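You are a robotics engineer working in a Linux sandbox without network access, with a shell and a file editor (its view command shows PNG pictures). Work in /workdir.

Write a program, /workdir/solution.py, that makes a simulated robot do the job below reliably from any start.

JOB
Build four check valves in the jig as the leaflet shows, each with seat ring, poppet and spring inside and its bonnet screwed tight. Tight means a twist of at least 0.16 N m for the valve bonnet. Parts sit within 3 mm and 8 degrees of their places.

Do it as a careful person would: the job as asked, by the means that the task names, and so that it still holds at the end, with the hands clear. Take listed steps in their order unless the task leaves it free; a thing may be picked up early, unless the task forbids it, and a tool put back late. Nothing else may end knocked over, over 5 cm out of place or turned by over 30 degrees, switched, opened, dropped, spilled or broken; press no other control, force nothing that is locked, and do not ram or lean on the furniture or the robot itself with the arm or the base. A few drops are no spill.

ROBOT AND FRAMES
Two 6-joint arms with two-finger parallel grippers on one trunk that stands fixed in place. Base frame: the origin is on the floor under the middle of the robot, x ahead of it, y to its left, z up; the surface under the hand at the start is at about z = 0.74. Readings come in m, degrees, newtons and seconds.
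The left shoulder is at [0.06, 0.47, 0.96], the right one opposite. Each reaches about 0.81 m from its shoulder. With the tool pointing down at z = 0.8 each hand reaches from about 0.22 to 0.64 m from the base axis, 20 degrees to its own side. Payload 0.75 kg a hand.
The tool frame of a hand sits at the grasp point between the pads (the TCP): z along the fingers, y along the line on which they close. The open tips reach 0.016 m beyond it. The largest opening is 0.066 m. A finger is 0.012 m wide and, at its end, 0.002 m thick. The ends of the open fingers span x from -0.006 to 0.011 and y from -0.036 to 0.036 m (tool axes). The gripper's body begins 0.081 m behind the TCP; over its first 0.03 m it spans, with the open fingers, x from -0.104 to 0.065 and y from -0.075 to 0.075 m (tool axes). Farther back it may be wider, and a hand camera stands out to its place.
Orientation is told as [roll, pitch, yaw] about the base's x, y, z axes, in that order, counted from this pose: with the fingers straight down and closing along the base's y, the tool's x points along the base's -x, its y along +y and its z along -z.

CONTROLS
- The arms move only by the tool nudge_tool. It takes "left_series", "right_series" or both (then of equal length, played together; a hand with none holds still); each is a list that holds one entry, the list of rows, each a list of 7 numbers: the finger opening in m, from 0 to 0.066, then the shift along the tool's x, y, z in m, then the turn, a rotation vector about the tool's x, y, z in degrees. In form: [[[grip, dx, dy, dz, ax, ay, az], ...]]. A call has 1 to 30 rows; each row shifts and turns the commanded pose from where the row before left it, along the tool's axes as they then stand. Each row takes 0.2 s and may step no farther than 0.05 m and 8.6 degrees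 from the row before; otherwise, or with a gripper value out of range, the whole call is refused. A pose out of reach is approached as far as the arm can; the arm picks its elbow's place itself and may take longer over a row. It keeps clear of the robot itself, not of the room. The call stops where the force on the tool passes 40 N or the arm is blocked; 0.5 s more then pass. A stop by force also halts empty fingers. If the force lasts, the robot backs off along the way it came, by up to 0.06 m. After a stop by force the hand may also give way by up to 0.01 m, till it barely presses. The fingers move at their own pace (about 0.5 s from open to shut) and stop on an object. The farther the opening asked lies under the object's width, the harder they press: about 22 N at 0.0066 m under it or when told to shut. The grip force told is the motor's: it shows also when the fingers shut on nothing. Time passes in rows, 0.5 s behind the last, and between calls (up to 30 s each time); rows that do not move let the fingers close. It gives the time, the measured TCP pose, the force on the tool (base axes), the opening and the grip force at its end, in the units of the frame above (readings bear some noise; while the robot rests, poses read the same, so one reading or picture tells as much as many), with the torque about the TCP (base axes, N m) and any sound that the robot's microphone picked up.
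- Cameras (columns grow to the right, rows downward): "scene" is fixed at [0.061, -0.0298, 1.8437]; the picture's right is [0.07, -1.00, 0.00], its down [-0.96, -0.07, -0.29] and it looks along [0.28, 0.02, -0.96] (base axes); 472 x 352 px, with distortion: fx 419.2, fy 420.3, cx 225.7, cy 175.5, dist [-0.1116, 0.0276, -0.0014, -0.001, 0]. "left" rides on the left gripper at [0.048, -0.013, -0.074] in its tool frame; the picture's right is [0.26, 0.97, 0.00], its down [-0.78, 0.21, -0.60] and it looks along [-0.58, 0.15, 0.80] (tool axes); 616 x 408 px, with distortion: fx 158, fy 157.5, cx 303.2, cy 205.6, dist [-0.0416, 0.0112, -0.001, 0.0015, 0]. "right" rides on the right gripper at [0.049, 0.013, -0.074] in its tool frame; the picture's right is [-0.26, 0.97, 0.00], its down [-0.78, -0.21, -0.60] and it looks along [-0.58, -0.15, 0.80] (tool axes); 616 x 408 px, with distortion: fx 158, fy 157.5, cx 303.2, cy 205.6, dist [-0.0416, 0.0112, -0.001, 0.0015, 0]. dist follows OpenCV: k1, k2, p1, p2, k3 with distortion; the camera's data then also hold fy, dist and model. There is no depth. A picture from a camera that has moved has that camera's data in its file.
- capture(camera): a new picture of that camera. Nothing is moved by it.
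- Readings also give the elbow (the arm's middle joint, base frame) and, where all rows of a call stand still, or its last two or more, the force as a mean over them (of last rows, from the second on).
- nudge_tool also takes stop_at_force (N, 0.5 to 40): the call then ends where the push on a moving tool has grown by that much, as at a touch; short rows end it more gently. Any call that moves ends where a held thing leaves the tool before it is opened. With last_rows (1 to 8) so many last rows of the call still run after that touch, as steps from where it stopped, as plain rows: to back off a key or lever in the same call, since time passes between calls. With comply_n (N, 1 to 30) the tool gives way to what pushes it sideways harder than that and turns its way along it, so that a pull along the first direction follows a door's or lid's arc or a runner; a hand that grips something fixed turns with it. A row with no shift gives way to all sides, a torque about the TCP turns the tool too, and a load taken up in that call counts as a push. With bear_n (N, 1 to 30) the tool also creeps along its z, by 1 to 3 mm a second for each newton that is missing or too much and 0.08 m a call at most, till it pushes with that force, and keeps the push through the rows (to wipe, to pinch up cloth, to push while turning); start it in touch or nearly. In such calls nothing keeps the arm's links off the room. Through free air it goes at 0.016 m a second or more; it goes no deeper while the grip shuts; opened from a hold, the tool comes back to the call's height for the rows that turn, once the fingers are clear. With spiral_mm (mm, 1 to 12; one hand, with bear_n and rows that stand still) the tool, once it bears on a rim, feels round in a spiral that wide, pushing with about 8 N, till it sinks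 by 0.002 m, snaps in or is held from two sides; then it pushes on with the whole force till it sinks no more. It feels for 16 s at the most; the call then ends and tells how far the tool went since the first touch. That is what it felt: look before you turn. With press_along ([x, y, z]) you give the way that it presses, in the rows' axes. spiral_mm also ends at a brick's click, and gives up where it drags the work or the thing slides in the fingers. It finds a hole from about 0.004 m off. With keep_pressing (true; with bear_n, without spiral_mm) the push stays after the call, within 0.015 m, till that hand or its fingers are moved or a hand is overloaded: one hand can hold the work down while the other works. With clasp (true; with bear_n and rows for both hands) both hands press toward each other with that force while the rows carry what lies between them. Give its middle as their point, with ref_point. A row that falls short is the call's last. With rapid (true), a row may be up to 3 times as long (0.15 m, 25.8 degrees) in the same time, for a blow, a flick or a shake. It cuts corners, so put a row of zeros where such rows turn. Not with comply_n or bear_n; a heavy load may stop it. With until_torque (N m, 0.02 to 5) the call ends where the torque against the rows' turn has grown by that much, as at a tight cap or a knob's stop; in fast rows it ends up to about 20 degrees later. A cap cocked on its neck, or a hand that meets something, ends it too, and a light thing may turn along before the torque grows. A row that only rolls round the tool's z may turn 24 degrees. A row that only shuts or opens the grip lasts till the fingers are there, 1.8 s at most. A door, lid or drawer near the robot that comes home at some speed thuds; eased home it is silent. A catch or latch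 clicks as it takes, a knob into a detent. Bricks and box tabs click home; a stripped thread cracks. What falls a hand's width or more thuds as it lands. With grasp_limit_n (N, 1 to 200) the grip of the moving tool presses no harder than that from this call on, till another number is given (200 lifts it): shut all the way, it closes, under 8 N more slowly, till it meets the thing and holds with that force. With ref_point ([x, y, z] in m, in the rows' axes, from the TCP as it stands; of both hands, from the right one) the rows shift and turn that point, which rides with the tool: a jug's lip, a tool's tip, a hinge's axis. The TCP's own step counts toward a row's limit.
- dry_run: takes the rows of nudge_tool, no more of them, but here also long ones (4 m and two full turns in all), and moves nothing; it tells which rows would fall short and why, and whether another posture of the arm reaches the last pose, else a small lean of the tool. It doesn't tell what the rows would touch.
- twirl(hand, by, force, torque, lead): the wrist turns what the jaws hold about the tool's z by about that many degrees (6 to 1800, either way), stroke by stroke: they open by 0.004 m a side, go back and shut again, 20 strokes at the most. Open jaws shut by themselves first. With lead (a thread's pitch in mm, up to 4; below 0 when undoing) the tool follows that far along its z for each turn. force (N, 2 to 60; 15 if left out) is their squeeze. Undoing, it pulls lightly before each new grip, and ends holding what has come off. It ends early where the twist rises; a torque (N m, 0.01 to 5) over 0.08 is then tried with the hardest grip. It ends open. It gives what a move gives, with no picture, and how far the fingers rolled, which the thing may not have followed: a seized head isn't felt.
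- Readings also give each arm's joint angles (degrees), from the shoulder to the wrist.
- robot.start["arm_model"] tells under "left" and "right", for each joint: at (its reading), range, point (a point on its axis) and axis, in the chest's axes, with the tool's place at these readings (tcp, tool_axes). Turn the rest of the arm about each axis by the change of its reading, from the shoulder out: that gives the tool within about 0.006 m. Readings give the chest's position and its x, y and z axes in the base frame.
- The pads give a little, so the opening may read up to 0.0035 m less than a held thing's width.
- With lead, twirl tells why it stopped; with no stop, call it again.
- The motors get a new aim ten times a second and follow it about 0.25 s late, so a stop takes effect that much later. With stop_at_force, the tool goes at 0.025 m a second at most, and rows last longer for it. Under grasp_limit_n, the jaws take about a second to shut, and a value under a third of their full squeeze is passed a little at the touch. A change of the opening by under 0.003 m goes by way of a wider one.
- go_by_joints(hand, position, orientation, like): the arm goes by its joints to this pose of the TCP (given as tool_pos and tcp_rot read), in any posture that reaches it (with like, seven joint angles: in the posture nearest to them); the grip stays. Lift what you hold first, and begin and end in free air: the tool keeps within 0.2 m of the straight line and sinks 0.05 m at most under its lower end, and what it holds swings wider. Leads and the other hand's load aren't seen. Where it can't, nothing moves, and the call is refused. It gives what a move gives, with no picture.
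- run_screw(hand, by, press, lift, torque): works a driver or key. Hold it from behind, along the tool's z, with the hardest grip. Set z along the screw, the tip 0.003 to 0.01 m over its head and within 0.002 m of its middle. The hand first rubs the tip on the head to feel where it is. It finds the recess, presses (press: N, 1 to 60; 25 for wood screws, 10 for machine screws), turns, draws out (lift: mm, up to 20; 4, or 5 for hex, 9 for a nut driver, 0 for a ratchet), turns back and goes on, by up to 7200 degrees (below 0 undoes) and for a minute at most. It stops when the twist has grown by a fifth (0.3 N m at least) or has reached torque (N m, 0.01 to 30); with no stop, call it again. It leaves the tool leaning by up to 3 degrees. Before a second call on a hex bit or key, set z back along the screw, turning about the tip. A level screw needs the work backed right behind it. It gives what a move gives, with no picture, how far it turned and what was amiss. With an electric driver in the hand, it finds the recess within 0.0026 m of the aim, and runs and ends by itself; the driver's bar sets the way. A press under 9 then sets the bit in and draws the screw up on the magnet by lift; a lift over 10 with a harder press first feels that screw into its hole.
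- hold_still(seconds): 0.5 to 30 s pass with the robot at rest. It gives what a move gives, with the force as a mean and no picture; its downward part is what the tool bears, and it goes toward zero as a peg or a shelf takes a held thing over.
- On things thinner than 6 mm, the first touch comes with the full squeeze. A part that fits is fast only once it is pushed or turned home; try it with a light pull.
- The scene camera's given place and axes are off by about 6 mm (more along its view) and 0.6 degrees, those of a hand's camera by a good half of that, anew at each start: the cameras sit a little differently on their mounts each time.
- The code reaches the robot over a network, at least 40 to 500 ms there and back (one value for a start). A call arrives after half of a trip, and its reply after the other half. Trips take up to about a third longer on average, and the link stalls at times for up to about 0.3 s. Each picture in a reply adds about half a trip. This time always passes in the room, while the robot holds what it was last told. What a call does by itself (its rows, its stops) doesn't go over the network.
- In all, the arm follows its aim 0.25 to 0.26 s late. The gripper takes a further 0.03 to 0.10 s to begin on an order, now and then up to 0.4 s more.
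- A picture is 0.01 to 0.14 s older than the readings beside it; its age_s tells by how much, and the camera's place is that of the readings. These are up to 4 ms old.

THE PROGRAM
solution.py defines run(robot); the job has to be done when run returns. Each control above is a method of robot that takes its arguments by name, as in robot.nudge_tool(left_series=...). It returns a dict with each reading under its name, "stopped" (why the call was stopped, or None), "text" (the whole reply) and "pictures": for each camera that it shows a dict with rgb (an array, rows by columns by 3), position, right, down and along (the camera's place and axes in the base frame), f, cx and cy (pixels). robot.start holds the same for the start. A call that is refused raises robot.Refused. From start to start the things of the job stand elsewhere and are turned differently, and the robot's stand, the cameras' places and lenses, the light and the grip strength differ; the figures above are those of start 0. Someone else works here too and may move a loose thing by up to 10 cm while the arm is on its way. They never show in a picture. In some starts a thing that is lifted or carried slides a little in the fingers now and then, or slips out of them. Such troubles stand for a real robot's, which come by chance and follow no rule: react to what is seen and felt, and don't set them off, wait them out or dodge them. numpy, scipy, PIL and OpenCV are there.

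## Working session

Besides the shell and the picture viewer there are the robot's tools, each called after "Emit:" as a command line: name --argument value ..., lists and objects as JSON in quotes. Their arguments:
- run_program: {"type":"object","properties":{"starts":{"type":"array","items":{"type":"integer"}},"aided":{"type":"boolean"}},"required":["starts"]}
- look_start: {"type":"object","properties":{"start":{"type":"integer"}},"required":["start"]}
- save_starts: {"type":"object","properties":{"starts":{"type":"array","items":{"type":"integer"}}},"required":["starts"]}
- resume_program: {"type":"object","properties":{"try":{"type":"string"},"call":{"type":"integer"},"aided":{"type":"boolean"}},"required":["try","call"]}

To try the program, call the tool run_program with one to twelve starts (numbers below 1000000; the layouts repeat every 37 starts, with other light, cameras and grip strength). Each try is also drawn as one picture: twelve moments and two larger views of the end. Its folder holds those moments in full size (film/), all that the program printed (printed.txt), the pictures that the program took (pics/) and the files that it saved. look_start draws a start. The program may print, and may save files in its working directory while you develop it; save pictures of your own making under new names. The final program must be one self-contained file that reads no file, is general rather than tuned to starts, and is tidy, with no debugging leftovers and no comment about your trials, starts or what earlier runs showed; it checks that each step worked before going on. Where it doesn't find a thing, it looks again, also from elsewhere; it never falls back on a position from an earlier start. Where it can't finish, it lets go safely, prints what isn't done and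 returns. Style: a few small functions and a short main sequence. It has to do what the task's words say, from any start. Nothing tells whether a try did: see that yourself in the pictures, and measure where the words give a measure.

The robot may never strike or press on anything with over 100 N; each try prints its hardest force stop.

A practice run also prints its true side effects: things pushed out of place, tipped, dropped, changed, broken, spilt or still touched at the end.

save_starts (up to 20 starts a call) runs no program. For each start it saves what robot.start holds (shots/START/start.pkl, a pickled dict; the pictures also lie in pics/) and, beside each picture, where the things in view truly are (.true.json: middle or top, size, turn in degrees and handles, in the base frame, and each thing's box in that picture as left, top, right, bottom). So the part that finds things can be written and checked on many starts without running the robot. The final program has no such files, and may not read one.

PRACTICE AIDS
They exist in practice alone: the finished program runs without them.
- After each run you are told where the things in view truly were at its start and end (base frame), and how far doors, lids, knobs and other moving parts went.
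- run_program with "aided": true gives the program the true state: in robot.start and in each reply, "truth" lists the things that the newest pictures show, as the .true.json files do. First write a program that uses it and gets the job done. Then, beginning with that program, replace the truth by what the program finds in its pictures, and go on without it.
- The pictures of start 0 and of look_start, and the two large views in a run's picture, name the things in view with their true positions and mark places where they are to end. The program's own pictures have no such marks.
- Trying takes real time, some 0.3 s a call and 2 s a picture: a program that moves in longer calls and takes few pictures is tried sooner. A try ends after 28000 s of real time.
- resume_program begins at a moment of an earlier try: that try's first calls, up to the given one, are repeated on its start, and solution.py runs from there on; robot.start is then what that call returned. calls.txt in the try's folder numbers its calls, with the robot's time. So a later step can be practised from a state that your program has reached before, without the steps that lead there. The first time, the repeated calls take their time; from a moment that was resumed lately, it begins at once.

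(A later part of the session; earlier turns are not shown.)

```bash
cd /workdir && cat src/e_*.py src/f_*.py
```

```text
# ---------------------------------------------------------------- the parts, and finding them

def prism(radius, low, high, sides=24):
    """The corners of an upright prism given in mm; radius is the distance of its sides."""
    angle = (np.arange(2 * sides) + 0.5) * 2 * np.pi / sides
    radius = radius / np.cos(np.pi / sides)
    return np.c_[radius * np.cos(angle), radius * np.sin(angle), np.repeat([low, high], sides)] * MM


class Kind:
    """A kind of part. Its patches tell how it shows in its material's map from above and from below. Measures are in mm:

    grip is how high and how wide it is gripped; heights are those of its foot over the nest's floor
    where it begins to go in, where it is let go, and where it then rests. Fallen, it is tilted by one of sprawls (degrees)."""

    def __init__(self, name, material, grip, heights, sprawls, shape, patches):
        self.name, self.material, self.sprawls, self.shape, self.patches = name, material, sprawls, shape, patches
        self.grip_height, self.grip_width, self.entry, self.release, self.seat = np.r_[grip, heights] * MM
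        self.six_sided, self.opening = material == "brass", self.grip_width + 12.5 * MM
        self.radius, self.height = norm(shape.points[:, :2], axis=1).max(), shape.points[:, 2].max()


BODY = Kind("body", "brass", (21, 29), (10.4, 0, 0), [94],
            Shape((6, [(16, 0), (16, 14), (0, 14), (0, 0)]),
                  (48, [(15, 14), (15, 26), (14.1, 27), (14.1, 38), (13.3, 40), (11.5, 40), (11.5, 14)])),
            [(prism(16, 0, 14, 6), 1, 1), (prism(14.3, 14, 40), 1, 1), (prism(11.5, 40, 40), 1.6, None)])
RING = Kind("seat ring", "white", (5.7, 19.2), (40, 36.5, 14), [90],
            Shape((48, [(10.38, 0), (10.38, 6.7), (9.9, 7.2), (6.05, 7.2), (6.05, 0)])),
            [(prism(10.5, 0, 7), 0.2, 1), (prism(10.5, 7, 7), 1, None), (prism(6.1, 7, 7), -0.3, None)])
POPPET = Kind("poppet", "steel", (16, 8.6), (40, 31, 22), [106],
              Shape((48, [(9.4, 0), (10.15, 0.8), (10.15, 5.5), (4.67, 5.5), (4.67, 24), (3.55, 26.4), (0, 26.4), (0, 0)])),
              [(prism(10, 1.5, 5.4), 1, 1), (prism(4.6, 5, 26), 1, 1), (prism(9.8, 0, 1.5), None, 0)])
SPRING = Kind("spring", "dark", (14, 14.4), (48, 35, 28), [90],
              Shape((48, [(7.6, 0), (7.6, 19.6), (5.5, 19.6), (5.5, 0)])),
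              [(prism(7.75, 0, 20), 1, 1)])
BONNET = Kind("bonnet", "brass", (13, 33.8), (40, 32.5, 33), [90, 112],
              Shape((6, [(17, 0), (17, 22), (0, 22), (0, 0)]),
                    (48, [(15.2, 22), (15.2, 23.5), (13.4, 25.6), (7.3, 25.6), (7.3, 44), (6.9, 46), (4.1, 46), (4.1, 22)])),
              [(prism(17, 0, 22, 6), 1, 1), (prism(7.3, 22, 46), 1, 1), (prism(4.1, 46, 46), 0.3, None)])
KINDS = BODY, RING, POPPET, SPRING, BONNET


class Part:
    """A part and its pose: in the world, or in the tool's frame while it is a hand's load of a certain width."""

    def __init__(self, kind, pose, likeness=1, width=0):
        self.kind, self.pose, self.likeness, self.width = kind, pose, likeness, width

    @property
    def points(self):
        return at(self.pose, self.kind.shape.points)

    @property
    def middle(self):
        return at(self.pose, self.kind.height / 2 * UP)

    @property
    def top(self):
        return np.r_[self.middle[:2], self.points[:, 2].max()]

    @property
    def tilt(self):
        return np.degrees(np.arccos(np.clip(self.pose[2, 2], -1, 1)))

    @property
    def stands(self):
        return self.tilt < 37

    @property
    def azimuth(self):
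        """Where the top of a lying part points, in degrees."""
        return np.degrees(np.arctan2(self.pose[1, 2], self.pose[0, 2]))

    def askew(self, heading):
        """By how many degrees fingers with this heading miss the faces that they are to press on."""
        if self.stands:
            return sixth(heading - yaw_of(self.pose) + 30) * (self.kind is BONNET)
        return (heading - self.azimuth + 45) % 90 - 45

    def hold(self, heading=0):
        """Where the fingertips go and how wide they open to grip it; a lying part is gripped across or by its ends."""
        kind = self.kind
        if self.stands:
            return at(self.pose, kind.grip_height * UP), kind.opening
        if abs(np.cos(np.radians(heading - self.azimuth))) > 0.7:
            return at(self.pose, kind.grip_height * UP) - 4 * MM * UP, 2 * kind.radius + 10 * MM
        return self.middle - 4 * MM * UP, kind.height + 10 * MM


def resting(kind, spot, yaw, tilt=0):
    """The pose of a part that stands or lies on the table with its middle over a spot."""
    pose = frame(turn=np.radians(yaw) * UP) @ frame(turn=[0, np.radians(tilt), 0]) @ frame(-kind.height / 2 * UP)
    return frame([spot[0], spot[1], TABLE + 2 * MM - at(pose, kind.shape.points)[:, 2].min()]) @ pose


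def materials(view):
    """How much each pixel looks like each material, judged against the green of the table."""
    r, g, b = np.moveaxis(view.rgb + 1, 2, 0)
    table = (g > 1.12 * r) & (g > 0.95 * b) & (b > 0.9 * r) & (g > 50) & (view.hidden == 0)
    green = np.median(view.rgb[table], 0) if table.sum() > 500 else np.float32([115, 150, 150])
    r, g, b = np.moveaxis((view.rgb + 1) / green, 2, 0)

    def ramp(value, low, high):
        return np.clip((value - low) / (high - low), 0, 1)
    brass, warm = ramp((r - b) / (r + b), 0.17, 0.35), (r - g) / (r + g)
    return {"brass": brass * (1 + 0.6 * ramp(warm, 0.24, 0.32)), "white": r * (1 - brass),
            "steel": ramp(warm, 0.01, 0.1) * ramp(g, 0.45, 0.65) * (1 - brass),
            "dark": ramp(np.maximum(r * 0.8, b), 0.85, 0.45), "mat": ramp(np.minimum(r, g) - 1.5 * np.abs(b - g), 0.1, 0.6)}


def table_grid(low, high, height):
    x, y = np.meshgrid(*(np.arange(a, b, 2 * MM) for a, b in zip(low, high)))
    return np.dstack([x, y, np.full_like(x, height)])


def peaks(likeness, least):
    return (likeness == cv2.dilate(likeness, np.ones((13, 13)))) & (likeness > least)


def match(view, image, kind, pose, reach):
    """Slide a part's look by up to reach pixels over its material's map. Gives the best likeness and pose.

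    The fixtures are steel-grey or dark too, so for such parts only the nearest surroundings count."""
    side = 1 if at(inv(pose), view.pose[:3, 3])[2] > kind.height else 2
    patches = [(view.pixel(at(pose, patch[0])), patch[side]) for patch in kind.patches if patch[side] is not None]
    corners = np.vstack([outline for outline, _ in patches])
    margin = 2 + 0.12 * np.ptp(corners, axis=0).min()
    low, high = np.int32(corners.min(0) - margin), np.int32(corners.max(0) + margin + 2)
    if np.mean(view.shows(corners)) < 0.9:
        return 0, pose
    look, far = np.zeros((high - low)[::-1] * 3, np.float32), np.ones((high - low)[::-1] * 3, np.uint8)
    for image_of, outline, value in [(far, corners, 0)] + [(look, *patch) for patch in patches]:
        cv2.fillConvexPoly(image_of, cv2.convexHull(np.int32(((outline - low) * 3 + 1) * 16)), value, shift=4)
    near = np.float32(cv2.distanceTransform(far, cv2.DIST_L2, 3)[1::3, 1::3] < 3 * margin) if kind in (POPPET, SPRING) else None
    window = cv2.getRectSubPix(image, (high - low + 2 * reach).tolist(), ((low + high - 1) / 2).tolist())
    likeness = cv2.matchTemplate(window, cv2.GaussianBlur(look, (0, 0), 2)[1::3, 1::3], cv2.TM_CCOEFF_NORMED, mask=near)
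    _, likeness, _, place = cv2.minMaxLoc(np.where(np.abs(likeness) < 1, likeness, 0))
    middle = at(pose, kind.height / 2 * UP)
    slope = (view.pixel(middle + np.eye(3)[:2] * MM) - view.pixel(middle)) / MM
    return likeness, frame(np.r_[np.linalg.solve(slope.T, np.subtract(place, reach)), 0]) @ pose


def best_match(view, image, kind, spot, tilt):
    """The part, standing or lying with this tilt, that best explains what is seen near a spot."""
    def tried(pose, yaw, reach):
        return match(view, image, kind, resting(kind, at(pose, kind.height / 2 * UP), yaw, tilt), reach) + (yaw,)
    reach = int(kind.height / 3 * view.focal[0] / norm(spot - view.pose[:3, 3])) + 2
    coarse, fine = (range(0, 360, 30), range(-15, 16, 5)) if tilt else ([0], range(0, 60 if kind.six_sided else 1, 10))
    fits = sorted((tried(frame(spot), yaw, reach) for yaw in coarse), key=first)[-5:]
    _, pose, yaw = max((tried(pose, yaw, reach // 2) for _, pose, yaw in fits), key=first) if tilt else fits[0]
    likeness, pose, _ = max((tried(pose, yaw + more, 2) for more in fine), key=first)
    return Part(kind, pose, likeness + 0.17 * (kind is RING and not tilt) - 0.03 * bool(tilt))


def detect(view, fallen=()):
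    """The parts that a view seems to show: standing ones, and lying ones of the kinds that may have fallen."""
    eye, maps, found = view.pose[:3, 3], materials(view), []
    far = 1.4 * (eye[2] - TABLE)
    for kind in KINDS:
        grid = table_grid(np.maximum(eye[:2] - far, (0.2, -0.62)), np.minimum(eye[:2] + far, (0.83, 0.58)),
                          TABLE + kind.height / 2)
        radius, pixels = np.hypot(*np.mgrid[-17:18, -17:18]) * 2 * MM - kind.radius, view.pixel(grid)
        inner, outer = radius < 0, np.abs(radius - 8 * MM) < 5 * MM
        contrast = cv2.filter2D(sample(maps["steel" if kind is RING else kind.material], pixels), -1,
                                inner / inner.sum() - outer / outer.sum())
        spots = peaks(contrast, 0.25 if kind in fallen else 0.3) & view.shows(pixels) & (norm(grid[..., :2] - eye[:2], axis=2) < far)
        for spot, strength in zip(grid[spots], contrast[spots]):
            for tilt in [0] + kind.sprawls * (kind in fallen):
                found.append(best_match(view, maps[kind.material], kind, spot, tilt))
                found[-1].likeness += min(0, strength - (0.15 if kind is SPRING else 0) - (0.3 if tilt else 0.45))
    return [part for part in found if part.likeness > 0.55]


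def first(row):
    return row[0]


def apart(found):
    """Of parts found at one place, keep the likeliest; and put the likeliest first."""
    kept = []
    for part in sorted(found, key=lambda part: -part.likeness):
        if all(apart_by(part.middle, other.middle) > 24 * MM for other in kept):
            kept.append(part)
    return kept


def track(view, kind, pose, spread, covers=(), reaches=(3, 2, 1.5)):
    """Refine a part's pose by those of its edges that the covers (shape, pose) leave in sight.

    spread is its doubt in its own axes (mm, degrees). Gives the pose and the share of edges found."""
    middle = frame(kind.grip_height * UP)

    def placed(x):
        return pose @ middle @ frame(x[:3], x[3:]) @ inv(middle)

    def edges_at(seen):
        edges, outline = kind.shape.seen_from(inv(seen)[:3, 3])
        edges = edges[view.shows(view.pixel(edges[:, :3], seen)) & (outline | (kind is not SPRING))]
        for shape, place in covers:
            points = at(inv(place) @ view.pose @ seen, edges[:, :3])
            edges = edges[~shape.blocks(points, at(inv(place), view.pose[:3, 3]) - points)]
        return edges
    x, _, share = follow(view, view.rgb, edges_at, lambda x: inv(view.pose) @ placed(x),
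                         0.3 * np.r_[np.multiply(spread[:3], MM), np.radians(spread[3:])] + 1e-6, reaches, 14)
    return placed(x), share


def best_shifted(view, kind, pose, shifts):
    """Of a pose shifted in these ways, the one whose edges fall on the strongest steps of colour."""
    seen = inv(view.pose) @ pose
    edges, outline = kind.shape.seen_from(inv(seen)[:3, 3])
    edges = edges[outline | (kind is not SPRING)]
    across, pixels = view.normals(edges, seen)[1], view.pixel(at(pose, edges[:, :3]) + shifts[:, None])
    steps = norm(sample(view.rgb, pixels + 0.7 * across) - sample(view.rgb, pixels - 0.7 * across), axis=2)
    score = np.sum(np.minimum(steps / 50, 1) * view.shows(pixels), 1) / (view.shows(pixels).sum(1) + 5)
    return frame(shifts[np.argmax(score - 12 * norm(shifts, axis=1))]) @ pose


def locate(view, kind, guesses, spread, covers=()):
    """Track a part from several guesses. Gives the fit that finds most of its edges, near the first guess if as good."""
    fits = [track(view, kind, guess, spread, covers) for guess in guesses]
    return max(fits, key=lambda fit: fit[1] - 15 * norm(fit[0][:3, 3] - guesses[0][:3, 3]))


def turned(kind, pose):
    """A pose, and for a six-sided part the other ways that it may be turned."""
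    return [pose @ frame(turn=yaw * UP) for yaw in np.radians(range(0, 60 if kind.six_sided else 1, 12))]


# ---------------------------------------------------------------- the bench, and ways across it

# Keep-out blocks round the jig, and the drop at the table's edge (ahead, left; mm): two corners, top, rounding.
FIXTURES = MM * np.array(
    [(-50, -134, 50, 134, 12, 0), (0, -96, 0, 96, 22.5, 29), (-130, -900, 70, -443, 66, 0), (-160, 610, 90, 900, 60, 0),
     (-165, 430, -122, 590, 16, 5), (-900, -990, -240, 990, -500, 0)]
    + [(115 + 0.577 * z, y0, 900, y1, z + 10, 0) for z in range(0, 270, 15) for y0, y1 in ((-212, 212), (-950, -528), (555, 980))])
TRAY_PLACES = [box_points((-90, -10), (y - 40, y + 40), (0, 0), 2) for y in (-256.5, 256.5)]
TRAY_TURNS = [frame(turn=yaw * UP) for yaw in np.radians(np.arange(-7.5, 8, 1.5))]
TRAY_EDGES = np.vstack([line(*ends, count) for s in (-1, 1) for z in (0, 9) for *ends, count in (
    ((-120, 91 * s, z), (120, 91 * s, z), (0, s, 0), 16), ((136 * s, -75, z), (136 * s, 75, z), (s, 0, 0), 10))])
TRAY_WALLS = np.array([line(a, b, UP, 6)[:, :3] for s in (-1, 1)
                       for a, b in (((-135, 90 * s, 0), (135, 90 * s, 0)), ((135 * s, -90, 0), (135 * s, 90, 0)))])
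FINGER_POINTS = np.vstack([np.linspace(FINGER_BLOCKS[0, :4], FINGER_BLOCKS[0, 4:], 8).reshape(-1, 3), FINGER_BLOCKS[1]])
GRIPPER_POINTS = np.vstack([box_points((-25, 25), (-75, 75), (-81, -115), 25), box_points((-108, -60), (-21, 21), (-90, -140), 30),
                            box_points((45, 72), (-23, 23), (-70, -95), 12), box_points((-35, 35), (-35, 35), (-130, -200), 40)])
LEANS, HEADINGS = range(10, 51, 5), np.arange(-140, 141, 5)


def rest_pose(hand):
    return tips_at([0.33, 0.36 * hand.sign, 0.97], 0, -20 * hand.sign)


class Bench:
    """What is known to stand where: the jig, the loose parts, and the parts in each nest."""

    def __init__(self, hands, jig):
        self.hands, self.jig, self.loose, self.valves = hands, jig, [], [[] for _ in NESTS]
        self.station = jig @ frame([0, 0, TABLE - PLATE], -np.pi / 2 * UP)
        self.nests = [jig @ frame(nest) for nest in NESTS]
        self.tight, self.failures, self.phantoms, self.bumps = set(), [], [], []
        self.tray_votes = np.array([[-norm(places - places.mean(0), axis=1) - abs(turn[1, 0]) for turn in TRAY_TURNS]
                                    for places in TRAY_PLACES])

    @property
    def parts(self):
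        return self.loose + sum(self.valves, [])

    @property
    def walls(self):
        rows = []
        for places, votes in zip(TRAY_PLACES, self.tray_votes):
            turn, place = np.unravel_index(votes.argmax(), votes.shape)
            for wall in at(TRAY_TURNS[turn], TRAY_WALLS) + places[place]:
                rows += [(*np.minimum(a, b)[:2], *np.maximum(a, b)[:2], 12 * MM, 3 * MM) for a, b in zip(wall, wall[1:])]
        return np.array(rows)

    def blocks(self, but=()):
        rows = []
        for part in self.parts + self.bumps:
            if part not in but:
                ends = at(inv(self.station) @ part.pose, [0 * UP, part.kind.height * UP])[:, :2]
                rows.append((*ends.min(0), *ends.max(0), part.top[2] - TABLE, part.kind.radius))
        return np.vstack([FIXTURES, self.walls, *rows])

    def gaps(self, points, blocks):
        """How far each point lies beside each block, and how far over it."""
        p = at(inv(self.station), points)[:, None]
        beside = norm(np.maximum(np.maximum(blocks[:, :2] - p[..., :2], p[..., :2] - blocks[:, 2:4]), 0), axis=2)
        return beside - blocks[:, 5], p[..., 2] - blocks[:, 4]

    def room(self, points, blocks):
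        """The least distance between these points and the blocks."""
        return np.hypot(*np.maximum(self.gaps(points, blocks), 0)).min(initial=1)

    def standing(self, kind):
        return [part for part in self.loose if part.kind is kind and part.stands]

    def fallen(self):
        """The kinds of which a part lies, or may lie since it has gone astray in a mishap."""
        return [kind for kind in KINDS if self.failures and self.missing(kind) > 0
                or any(part.kind is kind and not part.stands for part in self.loose)]

    def missing(self, kind):
        """How many parts of a kind are not known to be anywhere."""
        return len(NESTS) - sum(part.kind is kind for part in self.parts)

    def complete(self):
        return all(self.missing(kind) <= 0 for kind in KINDS)

    def unfinished(self):
        lacks = [[kind.name for kind in KINDS[len(valve):]] + ["tightening"] for valve in self.valves]
        return "; ".join(f"valve {n + 1} from the right lacks {', '.join(lack)}" for n, lack in enumerate(lacks) if n not in self.tight)

    def nearer(self, point):
        return min(self.hands, key=lambda hand: apart_by(SHOULDER[hand.side], point))

    def look(self, hand):
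        """A picture in which to find loose parts."""
        view = hand.look()
        for part in sum(self.valves, []):
            view.hide(part.points, margin=3)
        return view

    def news(self, found):
        """The finds that lie where a part can be, where none is known, and where no such part was sought twice in vain."""
        found = apart([part for part in found if sum((other.kind, other.stands) == (part.kind, part.stands)
                       and apart_by(other.middle, part.middle) < 10 * MM for other in self.phantoms) < 2])
        return [part for part in found if self.gaps(part.middle[None], FIXTURES)[0].min() > 2 * MM
                and all(apart_by(other.middle, part.middle) > 20 * MM for other in self.loose)]

    def notice(self, found, least=0.72):
        """Take in the detected parts that are new; doubtful ones only while their kind is short."""
        for part in self.news(found):
            if part.likeness > (least + 0.05 * (not part.stands) if self.missing(part.kind) > 0 else 0.84 if part.stands else 1):
                self.loose.append(part)

    def notice_trays(self, view):
        """Count, for each place where a tray may stand, how well its outline parts it from the green mat."""
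        seen, mat = inv(view.pose) @ self.station, materials(view)["mat"]
        for places, tray_votes in zip(TRAY_PLACES, self.tray_votes):
            eye = inv(seen)[:3, 3] - places.mean(0)
            facing = ((eye - TRAY_EDGES[:, :3]) * TRAY_EDGES[:, 6:]).sum(1) > 0
            edges = TRAY_EDGES[(facing == (TRAY_EDGES[:, 2] == 0)) & (norm(TRAY_EDGES[:, :3] - eye, axis=1) < 1.8 * eye[2])]
            for turn, votes in zip(TRAY_TURNS, tray_votes) if len(edges) else ():
                outer, inner = (view.pixel(places[:, None] + at(turn, edges[:, :3] + side * edges[:, 6:]), seen)
                                for side in (1.5 * MM, -1.5 * MM))
                votes += np.sum((sample(mat, outer) - sample(mat, inner)) * view.shows(outer) * view.shows(inner), 1)

    def costs(self, hand, point, opening, lean, but=()):
        """For each heading, how awkward it is to have the fingertips at a point and to shut them (infinite if impossible)."""
        costs, blocks = np.full(len(HEADINGS), np.inf), self.blocks(but)
        blocks = blocks[self.gaps(point[None], blocks)[0][0] < 0.22]
        fingers = np.vstack([both_fingers(FINGER_POINTS, opening), both_fingers(FINGER_POINTS[:4], max(0, opening - 10 * MM))])
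        ahead = bearing(hand, point)
        for k in np.flatnonzero(np.abs(HEADINGS - ahead) < 93):
            pose = tips_at(point, lean, HEADINGS[k])
            spare = next((s for s in (1, 0.35) if hand.reaches(pose, s) and hand.reaches(frame(0.065 * UP) @ pose, s)), 0)
            if spare and at(pose, GRIPPER_POINTS)[:, 2].min() > TABLE + 10 * MM:
                room = min(1.5 * self.room(at(pose, fingers), blocks), self.room(at(pose, GRIPPER_POINTS), blocks) - 5 * MM)
                if room > 0.7 * MM:
                    costs[k] = 30 * MM / min(room, 30 * MM) + ((HEADINGS[k] - ahead) / 50) ** 2 + 10 * (1 - spare)
        return costs + max(0, 0.05 - hand.sign * point[1]) * 10

    def clear_way(self, hand, poses):
        """These poses at the heights where the hand and its load pass over everything, and what that way costs.

        It is high enough for a part that stands where none is known; a load is best carried over bare table."""
        points = np.vstack([both_fingers(FINGER_POINTS[::3], max(hand.grip, 0.034)), GRIPPER_POINTS])
        if hand.load:
            points = np.vstack([points, at(hand.load.pose, prism(hand.load.kind.radius / MM, hand.load.kind.height / MM, 0, 6))])
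        blocks, heights, cost = np.vstack([self.blocks(), (-2, -2, 2, 2, 46 * MM, 0)]), [], 0
        for pose in poses:
            beside, over = self.gaps(at(pose, points), blocks)
            heights.append(pose[2, 3] + (14 if hand.load else 32) * MM - over[beside < 10 * MM].min())
            cost += 0.08 * bool(hand.load and beside[-6:, :-1].min() < 8 * MM)
        heights[0], heights[-1] = max(heights[0], poses[0][2, 3]), max(heights[-1], poses[-1][2, 3])
        steps = np.arange(len(poses))
        heights = (heights - 20 * MM * np.maximum(np.abs(steps - steps[:, None]) - 1, 0)).max(1)
        way = [frame((height - pose[2, 3]) * UP) @ pose for height, pose in zip(heights, poses)]
        return cost + np.sum(heights - TABLE) + 100 * sum(not hand.reaches(pose, 0.2) for pose in way), way

    def travel(self, hand, goal):
        """Send the other hand to rest, and go to a pose."""
        for other in self.hands:
            if other is not hand and norm(other.pose[:3, 3] - rest_pose(other)[:3, 3]) > 0.04:
                self.go(other, rest_pose(other))
        if len(between(hand.pose, goal, 6 * MM, 3)) > 1:
            self.go(hand, goal)

    def go(self, hand, goal):
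        """Go to a pose over everything else, with the fingers turned more upright where the arm needs that."""
        hand.offset = np.eye(4)
        start = hand.pose
        swing = np.linspace(hand.joints, hand.joints_for(goal), 2 * len(between(start, goal, 0.03, 8)) + 1)
        cost, way = self.clear_way(hand, [hand.model(joints, hand.bend) for joints in swing])
        ways = [(cost + 90, way)]
        aside = unit(np.cross(goal[:3, 3] - start[:3, 3], UP))
        for tilt in np.radians([0, 12, 24]):
            vias = [frame(aside * detour) @ pose @ frame(turn=[0, tilt, 0]) for pose in between(start, goal, 1, 360, 4)[:3]
                    for detour in ((0, -0.04, 0.04, -0.08, 0.08, -0.14, 0.14) if hand.load else (0, -0.12, 0.12))]
            ways += [self.clear_way(hand, [start] + between(start, via, 0.02, 6) + between(via, goal, 0.02, 6))
                     for via in vias if via[0, 3] > min(self.jig[0, 3] - 0.18, start[0, 3] - MM, goal[0, 3] - MM)]
            cost, way = min(ways, key=first)
            if cost < 100:
                break
        stretch, way = 10 if hand.load else 20, [pose for pose in way if hand.reaches(pose, -1)]
        for k in range(0, len(way), stretch):
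            hand.move(*way[k:k + stretch], pace=0.018 if hand.load else 0.03)
        hand.move(goal, rests=1)
```

```bash
cd /workdir && sed -n 1,330p src/g_*.py
```

```text
# ---------------------------------------------------------------- looking round and planning

def set_up(hands):
    """Calibrate both arms at the jig."""
    for _ in range(3):
        sightings = []
        try:
            for hand in hands:
                hand.bend = np.zeros(9)
                hand.jump(rest_pose(hand))
            for hand in hands:
                jig = calibrate(hand, sightings)
                hand.move(rest_pose(hand), pace=0.04)
            return Bench(hands, jig)
        except Mishap as mishap:
            print("trying again:", mishap)
    raise Stuck("the arms could not be calibrated at the jig")


def sweep(bench, ahead, aside):
    """What both hands' cameras find on a round over the whole bench, shifted by so much."""
    found, fallen = [], bench.fallen()
    for hand in bench.hands:
        bench.travel(hand, rest_pose(hand))
        hand.grip = 0
        for x, y, lean, heading in ((0.33, 0.36, 8, 0), (0.33, 0.1, 8, -10), (0.48, 0.1, 25, -20), (0.47, 0.36, 15, 0), (0.6, 0.36, 24, 0)):
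            hand.move(tips_at([max(x + ahead, 0.3), (y + aside) * hand.sign, 0.94], lean, heading * hand.sign), rests=1, pace=0.03)
            view = bench.look(hand)
            found += detect(view, fallen)
            bench.notice_trays(view)
    return found


def look_closely(bench, hand, point):
    """What a hand's camera finds from close over a point."""
    hand.grip = 0
    bench.travel(hand, looking_at(hand, point))
    return detect(bench.look(hand), bench.fallen())


def doubtful(bench, found, visited):
    """The likeliest unvisited find that may make up for a short kind, or else one of a kind that there are too many of."""
    parts = ([part for part in bench.news(found) if bench.missing(part.kind) > 0 and part.likeness > 0.64]
             + [part for part in bench.loose[::-1] if bench.missing(part.kind) < 0 and part.likeness < 0.93]
             + [part for part in bench.news(found) if bench.missing(part.kind) > 0])
    return next((part for part in parts if all(apart_by(part.middle, spot) > 20 * MM for spot in visited)), None)


def survey(bench):
    """List the loose parts anew. If some are short, look closely at doubtful finds, and go round again elsewhere."""
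    found, visited = [], []
    for ahead, aside in ((0, 0), (-0.05, 0.09), (0.02, -0.07)):
        found += sweep(bench, ahead, aside)
        for looks_left in range(4, -1, -1):
            bench.loose = []
            bench.notice(found)
            if bench.complete():
                return
            part = doubtful(bench, found, visited)
            if part and looks_left:
                visited.append(part.middle)
                found = [other for other in found if apart_by(other.middle, part.middle) > 15 * MM]
                found += look_closely(bench, bench.nearer(part.middle), part.top + 0.05 * UP)
    bench.phantoms = []


def looking_at(hand, point):
    """The most upright pose with the fingertips at a point, or as near to it as the arm gets."""
    while True:
        for lean in LEANS[:-1]:
            pose = tips_at(point, lean, bearing(hand, point))
            if hand.reaches(pose):
                return pose
        point = point + 0.02 * unit(rest_pose(hand)[:3, 3] - point)


def search(bench, hand, point):
    """Look from close by for a part that has come to lie near a point, and then everywhere."""
    for ahead, aside in ((0, 0), (-0.07, 0.05), (-0.04, -0.08), (0.05, 0)):
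        spot = np.array([np.clip(point[0] + ahead, 0.28, bench.jig[0, 3] + 0.08), point[1] + aside, TABLE + 0.14])
        if not bench.complete():
            bench.notice(look_closely(bench, hand, spot))
    if not bench.complete():
        survey(bench)


def free_spot(bench, hand, lean, kind):
    """A roomy place on the table where this hand can put a part, as near as may be to the front of the jig."""
    spots = table_grid((bench.jig[0, 3] - 0.18, -0.4), (bench.jig[0, 3] + 0.04, 0.4), TABLE)[::8, ::8].reshape(-1, 3)
    room = bench.gaps(spots, bench.blocks())[0].min(1)
    order = np.argsort(0.15 * norm(spots - bench.jig[:3, 3] + [0.12, 0, 0], axis=1) - np.minimum(room, 0.045))
    for spot in spots[order][room[order] > 0.025]:
        if (hand.reaches(tips_at(spot + 0.01 * UP, lean, bearing(hand, spot)), 1.5)
                and bench.costs(hand, spot + kind.grip_height * UP, kind.opening, lean).min() < 8):
            return spot
    return spots[order[0]]


def taking(bench, hand, part, lean, heading=0):
    """For each heading, how awkward it is to grip a part; the fingers can turn it by a little to suit them."""
    askew = part.askew(HEADINGS)
    return bench.costs(hand, *part.hold(heading), lean, [part]) + np.where(np.abs(askew) < 21, (askew / 4) ** 2, np.inf)


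def shyness(bench, hand, part):
    """For each heading, a further cost where gripping a part has failed before; a ring is dragged clear in the end."""
    failures = [(its_hand, heading) for its_hand, point, heading in bench.failures if apart_by(point, part.middle) < 15 * MM]
    if part.kind is RING and part.stands and len(failures) > 2:
        return np.inf
    return sum(1 + 4 * (its_hand is hand) * (np.abs(HEADINGS - heading) < 25) for its_hand, heading in failures)


def cheapest(options):
    cost, *best = min(options, key=first, default=[np.inf])
    return best if np.isfinite(cost) else None


def plan(bench, parts, n=None, leans=LEANS):
    """The least awkward way to bring one of these standing parts to nest n, or else to a free spot.

    Gives hand, part, lean, the heading to take it and the tool's pose to put it; or None."""
    options = []
    for hand, lean in itertools.product(bench.hands, leans):
        put = None
        for part in parts:
            kind, take = part.kind, taking(bench, hand, part, lean) + shyness(bench, hand, part)
            if np.isfinite(take).any() and put is None:
                point = free_spot(bench, hand, lean, kind) if n is None else at(bench.nests[n], kind.seat * UP)
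                point = point + (kind.grip_height if n is None else max(kind.grip_height + kind.release, kind.entry) - kind.seat) * UP
                put = bench.costs(hand, point, kind.opening + WIDER, lean, () if n is None else bench.valves[n])
            if put is not None:
                cost = take[:, None] + put + (lean / 20) ** 2 + np.abs(HEADINGS[:, None] - HEADINGS) / 200
                if kind is BODY and n is not None:
                    cost[np.abs(sixth(HEADINGS[:, None] - yaw_of(part.pose) - HEADINGS + yaw_of(bench.jig))) > 2.5] = np.inf
                i, j = np.unravel_index(cost.argmin(), cost.shape)
                options.append((cost[i, j], hand, part, lean, HEADINGS[i], tips_at(point, lean, HEADINGS[j])))
    return cheapest(options)


def plan_raising(bench, part):
    """Like plan, for a lying part: swing it so near to upright that it rights itself, or else lay it elsewhere in line with the arm."""
    kind, options, puts = part.kind, [], {}
    for hand, lean, quarter in itertools.product(bench.hands, range(-35, 46, 10), range(4)):
        square = part.azimuth + 90 * quarter
        costs = taking(bench, hand, part, lean, square) + shyness(bench, hand, part)
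        take, heading = min(zip(np.where(np.cos(np.radians(HEADINGS - square)) > 0.9, costs, np.inf), HEADINGS))
        swings = [((1 - quarter) * 5 * round((part.tilt - left) / 5), left / 4) for left in (0, 12, 24, 33) if quarter % 2 == 0]
        for swing, penalty in swings + [(0, 30)]:
            if np.isfinite(take) and -35 <= lean + swing <= 45:
                if (hand, lean + swing) not in puts:
                    point = free_spot(bench, hand, lean + swing, kind) + kind.grip_height * UP
                    puts[hand, lean + swing] = point, bench.costs(hand, point, kind.opening + WIDER, lean + swing)
                point, put = puts[hand, lean + swing]
                put = put + 20 * (not swing) * np.sin(np.radians(HEADINGS + 90 * quarter - bearing(hand, point))) ** 2
                goal = tips_at(point, lean + swing, HEADINGS[put.argmin()])
                options.append((take + put.min() + penalty, hand, part, lean, heading, goal))
    return cheapest(options)


# ---------------------------------------------------------------- taking a part and setting it down

WIDER = 6 * MM


def sight_loose(view, part, doubt, least=0.4):
    """Refine a loose part's pose, given its doubt in mm."""
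    kind, shifts = part.kind, box_points((-doubt, doubt), (-doubt, doubt), (-0.7 * doubt, 0.7 * doubt), doubt)
    guesses = (turned(kind, part.pose) if part.stands else [part.pose]) + [frame(shift) @ part.pose for shift in shifts]
    turns = [0, 0, 15 * kind.six_sided] if part.stands else [10, 2, 3 * kind.six_sided]
    pose, share = locate(view, kind, guesses, [doubt] * 3 + turns)
    if share < least:
        raise Mishap(f"the {kind.name} is no longer where it was")
    part.pose = pose


def approach(bench, hand, part, lean, heading):
    """Hover over a part, see it and its neighbours anew, and take it off the list of loose parts."""
    bench.travel(hand, tips_at(part.top + 0.04 * UP, lean, heading))
    view, kind, stood = bench.look(hand), part.kind, part.stands
    found = detect(view, () if stood else [kind])
    found += [best_match(view, materials(view)[kind.material], kind, part.middle, tilt) for tilt in kind.sprawls if not stood]
    found = apart([seen for seen in found if seen.likeness > 0.7])
    bench.notice(found, 0.84)
    bench.loose.remove(part)
    bench.phantoms.append(part)
    seen = next((seen for seen in found if seen.kind is kind and apart_by(seen.middle, part.middle) < 20 * MM), None)
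    part.pose = (seen or part).pose
    sight_loose(view, part, 3.5, 0.3 if seen and seen.likeness > 0.8 else 0.52 if part.stands else 0.45)
    bench.phantoms.pop()
    if part.stands != stood:
        raise Mishap(f"the {kind.name} stands after all")


def close_in(hand, part, lean, heading):
    """Bring the fingertips down by sight to where a part is gripped."""
    hand.move(tips_at(np.r_[part.hold(heading)[0][:2], part.top[2] + 12 * MM], lean, heading), rests=1)
    sight_loose(hand.look(), part, 3)
    if part.top[2] > part.hold(heading)[0][2] + 3 * MM:
        hand.move(tips_at(part.hold(heading)[0] + 9 * MM * UP, lean, heading))
    hand.centre(TIP, part.hold(heading)[0] + 3.5 * MM * UP, 1.5 * MM)
    sight_loose(hand.look(), part, 1.5)
    point = part.hold(heading)[0]
    hand.centre(TIP, point + 2.5 * MM * UP, 0.9 * MM)
    hand.sink(TIP, point[2] - 0.3 * MM)
    if norm(at(hand.pose, TIP) - point) > 4 * MM:
        raise Mishap(f"the fingers do not get down round the {part.kind.name}")


def pick(bench, hand, part, lean, heading):
    """Grip a part, and see how it sits in the fingers."""
    kind, hand.grip = part.kind, part.hold(heading)[1]
    approach(bench, hand, part, lean, heading)
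    costs = taking(bench, hand, part, lean, heading) + ((HEADINGS - heading) / 7) ** 2
    cost, heading = min(zip(np.where(np.abs(HEADINGS - heading) <= 15, costs, np.inf), HEADINGS))
    if np.isinf(cost):
        bench.loose.append(part)
        raise Mishap(f"there is no longer room to grip the {kind.name} from this side")
    close_in(hand, part, lean, heading)
    hand.set_grip(0)
    shallow = at(inv(hand.pose), part.hold(heading)[0]) - TIP
    wider = hand.width - kind.grip_width
    if hand.width < 4 * MM or part.stands and (not -1.8 * MM < wider < (1.8 + 0.28 * abs(part.askew(heading))) * MM
                                               or kind is RING and not -2 * MM < shallow[2] < 1.1 * MM):
        raise Mishap(f"the {kind.name} was not gripped well")
    hand.load, hand.origin = Part(kind, frame([0, -shallow[1], 0]) @ inv(hand.pose) @ part.pose, width=hand.width), hand.pose
    sight_load(hand, hand.look(), shifts=box_points((-3.5, 3.5), (-1, 1), (0, 0), 0.4))


def slides(kind):
    """The shifts by which a part may have slid down in the fingers."""
    return box_points((0, 0), (0, 0), ((kind.grip_height - kind.height) / MM - 2, 1), 0.4)


def sight_load(hand, view, covers=(), shifts=np.zeros((1, 3))):
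    """Refine the load's pose, trying these shifts (out, aside and up); then hide it in the view."""
    kind, tool = hand.load.kind, view.pose @ inv(hand.mount)
    if hand.width < 4 * MM:
        raise Mishap(f"the {kind.name} has slipped out")
    guess = best_shifted(view, kind, tool @ hand.load.pose, at(frame(turn=np.radians(heading_of(tool)) * UP), shifts))
    pose, share = track(view, kind, guess, [0.7, 0.7, 0.7, 2, 2, 3 * kind.six_sided], covers)
    if share < 0.5 and kind.six_sided:
        tipped = [tool @ frame(TIP, [0, tilt, 0]) @ frame(-TIP) @ inv(tool) @ guess for tilt in np.radians([0, -7, 7, -14, 14])]
        pose, share = locate(view, kind, tipped + turned(kind, guess), [1, 1, 1, 4, 4, 12], covers)
    hand.load.pose = inv(tool) @ pose
    view.hide(at(pose, kind.shape.points))
    return share


def let_go(hand):
    """Open and rise."""
    kind, hand.load = hand.load.kind, None
    hand.set_grip(min(OPEN, hand.width + 12.5 * MM + WIDER))
    hand.rise(kind.height - kind.grip_height + 0.03)


def touch_down(bench, hand, goal):
    """Lower the load onto the table with the tool at this pose. False if something is seen or felt to be in the way."""
    kind = hand.load.kind
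    bench.travel(hand, frame(0.07 * UP) @ goal)
    view = bench.look(hand)
    sight_load(hand, view, shifts=slides(kind))
    found = [part for part in detect(view) if part.likeness > 0.65]
    bench.notice(found, 0.84)
    goal = frame((TABLE - at(goal, hand.load.points)[:, 2].min()) * UP) @ goal
    spot = at(goal, hand.load.middle)
    if all(apart_by(part.middle, spot) > part.kind.radius + kind.radius + 4 * MM for part in bench.loose + found):
        hand.move(frame(14 * MM * UP) @ goal)
        hand.lower(frame(-5 * MM * UP) @ goal)
        if at(hand.pose, hand.load.points)[:, 2].min() < TABLE + 10 * MM:
            return True
        hand.rise(0.05)
    bench.bumps.append(Part(BONNET, resting(BONNET, spot, 0)))
    return False


def set_down(bench, hand, goal):
    """Put the load on the table with the tool at this pose, or elsewhere if something has come to stand there."""
    kind = hand.load.kind
    for _ in range(4):
        if touch_down(bench, hand, goal):
            part = Part(kind, hand.pose @ hand.load.pose)
            part.pose = (resting(kind, part.pose[:3, 3], yaw_of(part.pose)) if part.stands
                         else resting(kind, part.middle, part.azimuth, kind.sprawls[0]))
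            bench.loose.append(part)
            return let_go(hand)
        goal = frame((free_spot(bench, hand, lean_of(goal), kind) - at(goal, hand.load.middle)) * [1, 1, 0]) @ goal
    raise Mishap(f"there is no room to set the {kind.name} down")


def drag_clear(bench, ring):
    """Draw a ring into the open with the shut fingertips in its hole. False if there is no way to."""
    way = cheapest((cost + abs(lean - 25) / 10, hand, lean, heading) for hand in bench.hands for lean in LEANS
                   for cost, heading in zip(bench.costs(hand, ring.top + 3 * MM * UP, 0, lean, [ring]), HEADINGS))
    if way:
        hand, lean, heading = way
        hand.grip, corner = 0, TIP + [2 * MM, 0, 0]
        approach(bench, hand, ring, lean, heading)
        hand.move(tips_at(ring.top + 14 * MM * UP, lean, heading), rests=1)
        sight_loose(hand.look(), ring, 3)
        hand.centre(corner, ring.top + 4 * MM * UP, MM)
        hand.sink(corner, ring.top[2] - 4 * MM)
        shifts = unit(prism(1, 0, 0)) * 28 * MM
        room = [bench.gaps(ring.middle + np.outer([0.2, 0.5, 0.75, 1], shift), bench.blocks())[0].min(1) for shift in shifts]
        shift = shifts[np.argmax(np.cumprod(np.clip(room, 1e-6, 0.03), 1)[:, -1])]
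        hand.move(frame(shift - MM * UP) @ hand.pose, pace=3 * MM)
        hand.rise(0.05)
    return bool(way)


# ---------------------------------------------------------------- putting a part in its valve

def covers_of(bench, n, count=None):
    return [(NEST, bench.nests[n])] + [(part.kind.shape, part.pose) for part in bench.valves[n][:count]]


def holding_over(hand, place, height, heading):
    """The tool's pose with the load upright at this height over a place; a body keeps its flats in line with it."""
    turn = heading - heading_of(place @ inv(hand.load.pose))
    return place @ frame(height * UP, np.radians(turn - (hand.load.kind is BODY) * sixth(turn)) * UP) @ inv(hand.load.pose)


def look_at_jig(bench, hand):
    """Take a picture, and correct the arm's readings by where it shows the jig."""
    view = hand.look()
    plain = view.hidden.copy()
    for part in bench.parts:
        view.hide(part.points)
    if hand.load:
```

```bash
cd /workdir && sed -n 331,660p src/g_*.py
```

```text
        view.hide(hand.load.points, inv(hand.mount))
    seen, _, share = track_jig(view, inv(view.pose) @ bench.jig, (5, 3, 2, 1.5))
    if share < 0.45:
        raise Mishap("the jig is not where it was")
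    hand.offset = bench.jig @ inv(view.pose @ seen) @ hand.offset
    view.pose, view.hidden = bench.jig @ inv(seen), plain
    return view


def sight_target(bench, hand, n, carried=False):
    """Look at the load and at what it is to go in or on. Gives the pose, on the nest's floor, to centre it on."""
    kind, view, place = hand.load.kind, look_at_jig(bench, hand), bench.nests[n].copy()
    if sight_load(hand, view, covers_of(bench, n), slides(kind) if carried else np.zeros((1, 3))) < 0.3 and carried:
        raise Mishap(f"the {kind.name} is not seen in the fingers")
    if bench.valves[n]:
        index = 2 if kind is SPRING else 0
        guide = bench.valves[n][index]
        pose, share = track(view, guide.kind, guide.pose, [1, 1, 0.5, 0, 0, 2 * guide.kind.six_sided], covers_of(bench, n, index))
        place[:2, 3] = (pose if share > 0.35 else guide.pose)[:2, 3]
    return place


def feel_in(bench, hand, n, heading, place, shift):
    """Lower the load, shifted by so much, into a valve. Gives where its foot is then seen over the nest's floor."""
    kind = hand.load.kind
    hand.move(shift @ holding_over(hand, place, kind.entry + 5 * MM, heading), rests=1)
    place = sight_target(bench, hand, n)
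    hand.settle(shift @ holding_over(hand, place, kind.entry + 2.5 * MM, heading), 0.6 * MM, 1.5 * MM, 10)
    hand.lower(shift @ holding_over(hand, place, kind.release, heading), wiggle=True)
    place = sight_target(bench, hand, n)
    return at(hand.pose, hand.load.pose[:3, 3]) - place[:3, 3]


def insert(bench, hand, n, heading):
    """Carry the load to a nest, feel it in, and let go once it is seen to be inside.

    The aim is a little short of the middle, since a hand that lands on a rim slides outwards. A close-fitting part
    that has gone in tells by how much this hand misjudges such parts."""
    kind, facing = hand.load.kind, frame(turn=np.radians(heading) * UP)
    bias = kind.six_sided * np.sum(hand.misjudged, 0) / (len(hand.misjudged) + 0.3) - [0.7 * MM * (1 + (kind is BONNET)), 0]
    bench.travel(hand, holding_over(hand, bench.nests[n], kind.entry + 14 * MM, heading))
    place = sight_target(bench, hand, n, carried=True)
    for further in np.array([(0, 0), (-1.7, 0), (1.7, 0), (0, 1.5), (0, -1.5), (0, 0)]) * MM:
        foot = feel_in(bench, hand, n, heading, place, frame(at(facing, np.r_[bias + further, 0])))
        if foot[2] < (kind.entry + kind.release) / 2 + 1.2 * MM and norm(foot[:2]) < 3 * MM:
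            hand.misjudged += [at(inv(facing), foot)[:2]] * kind.six_sided
            return let_go(hand)
    raise Mishap(f"the {kind.name} does not go in")


def sight_ring(view, body):
    """In a body's brass bore a ring shows grey; one that stands on edge catches the light. Gives its pose, or None."""
    mouth = box_points((-10, 10), (-10, 10), (40, 40), 1)
    pixels = view.pixel(at(body, mouth[norm(mouth[:, :2], axis=1) < 10 * MM]))
    red, _, blue = sample(view.rgb, pixels[None])[0].T
    if not view.shows(pixels).all() or np.mean(blue > 0.7 * red) < 0.06:
        return None
    return body @ frame(RING.seat * UP, [0, np.pi / 2 * (np.percentile(blue, 95) > 1.1 * np.median(red)), 0])


def sight_spring(view, body):
    """A spring shows dark round the stem, over a body's rim. Gives its pose, or None."""
    maps, side = materials(view), prism(7, 13, 16)
    facing = unit(side[:, :2]) @ unit(at(inv(body), view.pose[:3, 3])[:2]) > 0.5
    coil = np.vstack([prism(6.5, 19, 19, 16), side[facing]]) + box_points((-1.5, 1.5), (-1.5, 1.5), (0, 0), 1.5)[:, None]
    pose, dark = body @ frame(SPRING.seat * UP), np.minimum(maps["dark"] + 0.3, 1) * (maps["brass"] < 0.3) * (view.hidden == 0)
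    return pose if sample(dark, view.pixel(at(pose, coil))).mean(1).max() > 0.67 else None


def sight_placed(bench, hand, kind, n):
    """Look for a part on top of valve n; a bonnet may be set on, screwed down or cocked. Gives its pose, or None."""
    view, nest, covers = look_at_jig(bench, hand), bench.nests[n], covers_of(bench, n, KINDS.index(kind))
    if kind in (RING, SPRING):
        return (sight_ring if kind is RING else sight_spring)(view, bench.valves[n][0].pose)
    heights = [30.5 * MM, TIGHT_HEIGHT, kind.seat] if kind is BONNET else [kind.seat]
    guesses = [pose for height in heights for pose in turned(kind, nest @ frame(height * UP))]
    pose, share = locate(view, kind, guesses, [1, 1, 2, 0, 0, 15 * kind.six_sided], covers)
    if kind is BONNET and share < 0.6:
        cocked = [pose for axis in unit(prism(1, 0, 0, 8)[:8]) for pose in turned(kind, nest @ frame(35.4 * MM * UP, 0.21 * axis))]
        pose, share = max((pose, share), locate(view, kind, cocked, [1, 1, 1, 4, 4, 15], covers), key=lambda fit: fit[1])
    return pose if share > (0.55 if kind is BONNET else 0.48) else None


def confirm(bench, kind, n, hand=None):
    """Whether a part is seen in valve n, by this hand from where it is or else from above; the valve's list follows that."""
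    top = at(bench.nests[n], (max(kind.seat + kind.height, BODY.height) + 0.045) * UP)
    for shift in [None] * bool(hand) + [(0.01, 0, 0), (0.015, 0.01, 0.04), (0.025, -0.015, -0.01)]:
        if shift:
            hand = bench.nearer(top)
            bench.travel(hand, looking_at(hand, top + shift))
        pose = sight_placed(bench, hand, kind, n)
        if pose is not None:
            break
    bench.valves[n][KINDS.index(kind):] = [] if pose is None else [Part(kind, pose)]
    return pose is not None


def review(bench, kind, n, hand):
    if not confirm(bench, kind, n, hand):
        raise Mishap(f"the {kind.name} does not rest in its place")


def stir(bench, hand, n):
    """Topple a ring that stands on edge in its body, with the shut fingertips."""
    hand.grip, goal = 0, looking_at(hand, at(bench.nests[n], 30 * MM * UP))
    bench.travel(hand, frame(0.035 * UP) @ goal)
    look_at_jig(bench, hand)
    hand.settle(frame(0.014 * UP) @ goal, MM)
    hand.lower(goal, wiggle=True)
    hand.rise(0.05)


def pull_upright(bench, hand, n):
    """Take a cocked bonnet by its spout, and draw that over the middle of the valve."""
    spout = 39 * MM * UP
    hand.grip, goal = 0.04, looking_at(hand, at(bench.nests[n], BONNET.seat * UP + spout))
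    start = frame(at(bench.valves[n][-1].pose, spout) - at(goal, TIP)) @ goal
    bench.travel(hand, frame(0.03 * UP) @ start)
    look_at_jig(bench, hand)
    hand.settle(start, MM, MM, 4)
    hand.set_grip(0)
    hand.settle(goal, MM, MM, 3)
    hand.set_grip(0.04)
    hand.rise(0.04)


def straighten(bench, kind, n):
    """Right the newest part of a valve if it sits askew."""
    hand = bench.nearer(bench.nests[n][:3, 3])
    for _ in range(4):
        if bench.valves[n][-1].tilt < 5:
            return
        (stir if kind is RING else pull_upright)(bench, hand, n)
        review(bench, kind, n, hand)
    raise Mishap(f"the {kind.name} sits askew")


def empty(bench, hand):
    """Get a hand into free air, with its load put back where it came from."""
    if hand.width < 4 * MM:
        hand.load = None
    elif hand.grip == 0 and not hand.load:
        hand.set_grip(min(OPEN, hand.width + 10 * MM))
    if hand.adrift or hand.pose[2, 3] < TABLE + 0.11:
        hand.rise(max(0.03, TABLE + 0.115 - hand.pose[2, 3]))
    if hand.load:
        hand.load.width = hand.width
        sight_load(hand, hand.look(), shifts=slides(hand.load.kind))
        set_down(bench, hand, hand.origin)


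def recover(bench):
    """Empty the hands, and find whatever has gone astray."""
    for hand in bench.hands:
        empty(bench, hand)
    hand = min(bench.hands, key=lambda hand: hand.pose[2, 3])
    search(bench, hand, at(hand.pose, TIP))


def persist(bench, step, *details):
    """Do a step, and after a mishap clear up and begin it again."""
    for attempt in range(12):
        try:
            if attempt:
                recover(bench)
            return step(bench, *details)
        except Mishap as mishap:
            trouble = mishap
            print("trying again:", mishap)
    raise Stuck(str(trouble))


def bring(bench, way, n=None):
    """Follow a plan to valve n, or else to a free spot. False if there is none."""
    if way:
        hand, part, lean, heading, goal = way
        bench.failures.append((hand, part.middle, heading))
        pick(bench, hand, part, lean, heading)
        if n is None:
            set_down(bench, hand, goal)
        else:
            insert(bench, hand, n, heading_of(goal))
            review(bench, part.kind, n, hand)
        bench.failures.pop()
    return bool(way)


def raise_fallen(bench):
    for _ in range(6):
        if not any(bring(bench, plan_raising(bench, part)) for part in bench.loose if not part.stands):
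            return


def clear_behind_jig(bench):
    """Fetch the parts from between the jig and the leaflet, where built valves would bar the way."""
    raise_fallen(bench)
    for _ in range(8):
        behind = [part for part in bench.loose if (np.abs(at(inv(bench.station), part.middle)[:2] - (0.1, 0)) < (0.06, 0.135)).all()]
        if not any(bring(bench, plan(bench, [part])) for part in behind if part.stands):
            return


def fetch(bench, kind, n):
    """Bring a part of this kind into valve n, by way of a free spot if no one hand can take it there."""
    if bench.missing(kind) > 0 and confirm(bench, kind, n):
        return
    for turn in range(1, 7):
        raise_fallen(bench)
        if bring(bench, plan(bench, bench.standing(kind), n, LEANS if turn > 2 else LEANS[:-2]), n):
            return
        if turn != 4 and bring(bench, plan(bench, bench.standing(kind))):
            continue
        if kind is RING and any(drag_clear(bench, ring) for ring in bench.standing(kind)):
            recover(bench)
        else:
            survey(bench)
    raise Stuck(f"no {kind.name} is to be found within reach")


# ---------------------------------------------------------------- screwing a bonnet tight

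WIDE, TIGHT_HEIGHT, TIGHT_TWIST = 0.05, 28 * MM, 0.35


def plan_strokes(bench, n):
    """The hand, lean and middle heading with most room for strokes of a sixth of a turn."""
    options = []
    for hand in bench.hands:
        for lean in LEANS:
            costs = bench.costs(hand, at(bench.nests[n], 44 * MM * UP), WIDE, lean, bench.valves[n])
            worst = np.max([np.roll(costs, k) for k in range(-6, 7)], 0) + lean / 15
            options.append((worst.min(), hand, lean, HEADINGS[worst.argmin()]))
    if not cheapest(options):
        raise Stuck("there is no room to turn the bonnet")
    return cheapest(options)


def twist(hand):
    return hand.read("moment") @ hand.pose[:3, 2]


def screw(bench, n):
    """Turn a bonnet clockwise stroke by stroke until it is felt to be tight and seen to be down."""
    hand, lean, middle = plan_strokes(bench, n)
    bonnet = bench.valves[n][-1]

    def arc(start, end, height=44 * MM):
        return [tips_at(np.r_[bonnet.pose[:2, 3], PLATE + height], lean, heading)
                for heading in np.linspace(start, end, 2 + int(abs(end - start) / 5))]

    def sight():
        review(bench, BONNET, n, hand)
        bonnet.pose = bench.valves[n][-1].pose
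        if bonnet.tilt > 5:
            raise Mishap("the bonnet sits askew")

    hand.grip = WIDE
    bench.travel(hand, arc(middle, middle, 0.095)[0])
    sight()
    bench.travel(hand, arc(middle, middle, 0.095)[0])
    start = middle + sixth(yaw_of(bonnet.pose) + 30 - middle)
    hand.move(*arc(middle, start, 0.085))
    for stroke in range(30):
        hand.settle(arc(start, start)[0], MM, MM, 4)
        if stroke % 6 == 0:
            look_at_jig(bench, hand)
            hand.settle(arc(start, start)[0], MM, MM, 4)
        hand.set_grip(0)
        try:
            hand.move(*arc(start, middle - 30)[1:], learn=0.3, rests=2, until_torque=0.25)
        except Stopped:
            pivot = frame(bonnet.pose[:3, 3] + hand.aim[:3, 3] - hand.pose[:3, 3])
            for _ in range(3):
                if twist(hand) > -TIGHT_TWIST:
                    hand.send([pivot @ frame(turn=np.radians(-3) * UP) @ inv(pivot) @ hand.aim], rests=3)
        felt = -twist(hand)
        hand.set_grip(WIDE)
        if felt > TIGHT_TWIST or hand.adrift:
            break
        start = middle + 30
        hand.move(*arc(middle - 30, start)[1:])
    hand.rise(0.05)
    sight()
    if felt < TIGHT_TWIST or bonnet.pose[2, 3] > PLATE + TIGHT_HEIGHT + 2 * MM:
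        raise Mishap("the bonnet is not yet tight")
    bench.tight.add(n)


# ---------------------------------------------------------------- the job

def fit(bench, kind, n):
    """Do one step of the leaflet on valve n."""
    if len(bench.valves[n]) == KINDS.index(kind):
        fetch(bench, kind, n)
    straighten(bench, kind, n)
    if kind is BONNET:
        screw(bench, n)


def build(bench):
    """Follow the leaflet: one kind of part after the other, each for all four valves."""
    persist(bench, survey)
    persist(bench, clear_behind_jig)
    for kind, n in itertools.product(KINDS, np.argsort([abs(nest[1, 3]) for nest in bench.nests])):
        persist(bench, fit, kind, n)


def park(bench):
    for hand in bench.hands:
        empty(bench, hand)
        bench.travel(hand, rest_pose(hand))


def run(robot):
    hands, bench = [Hand(robot, side) for side in SHOULDER], None
    try:
        bench = set_up(hands)
        build(bench)
    except Stuck as reason:
        print("stopped:", reason)
        print("not done:", bench.unfinished() if bench else "all four valves")
    try:
        if bench:
            persist(bench, park)
    except Stuck as reason:
        print("the hands could not be parked:", reason)
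```

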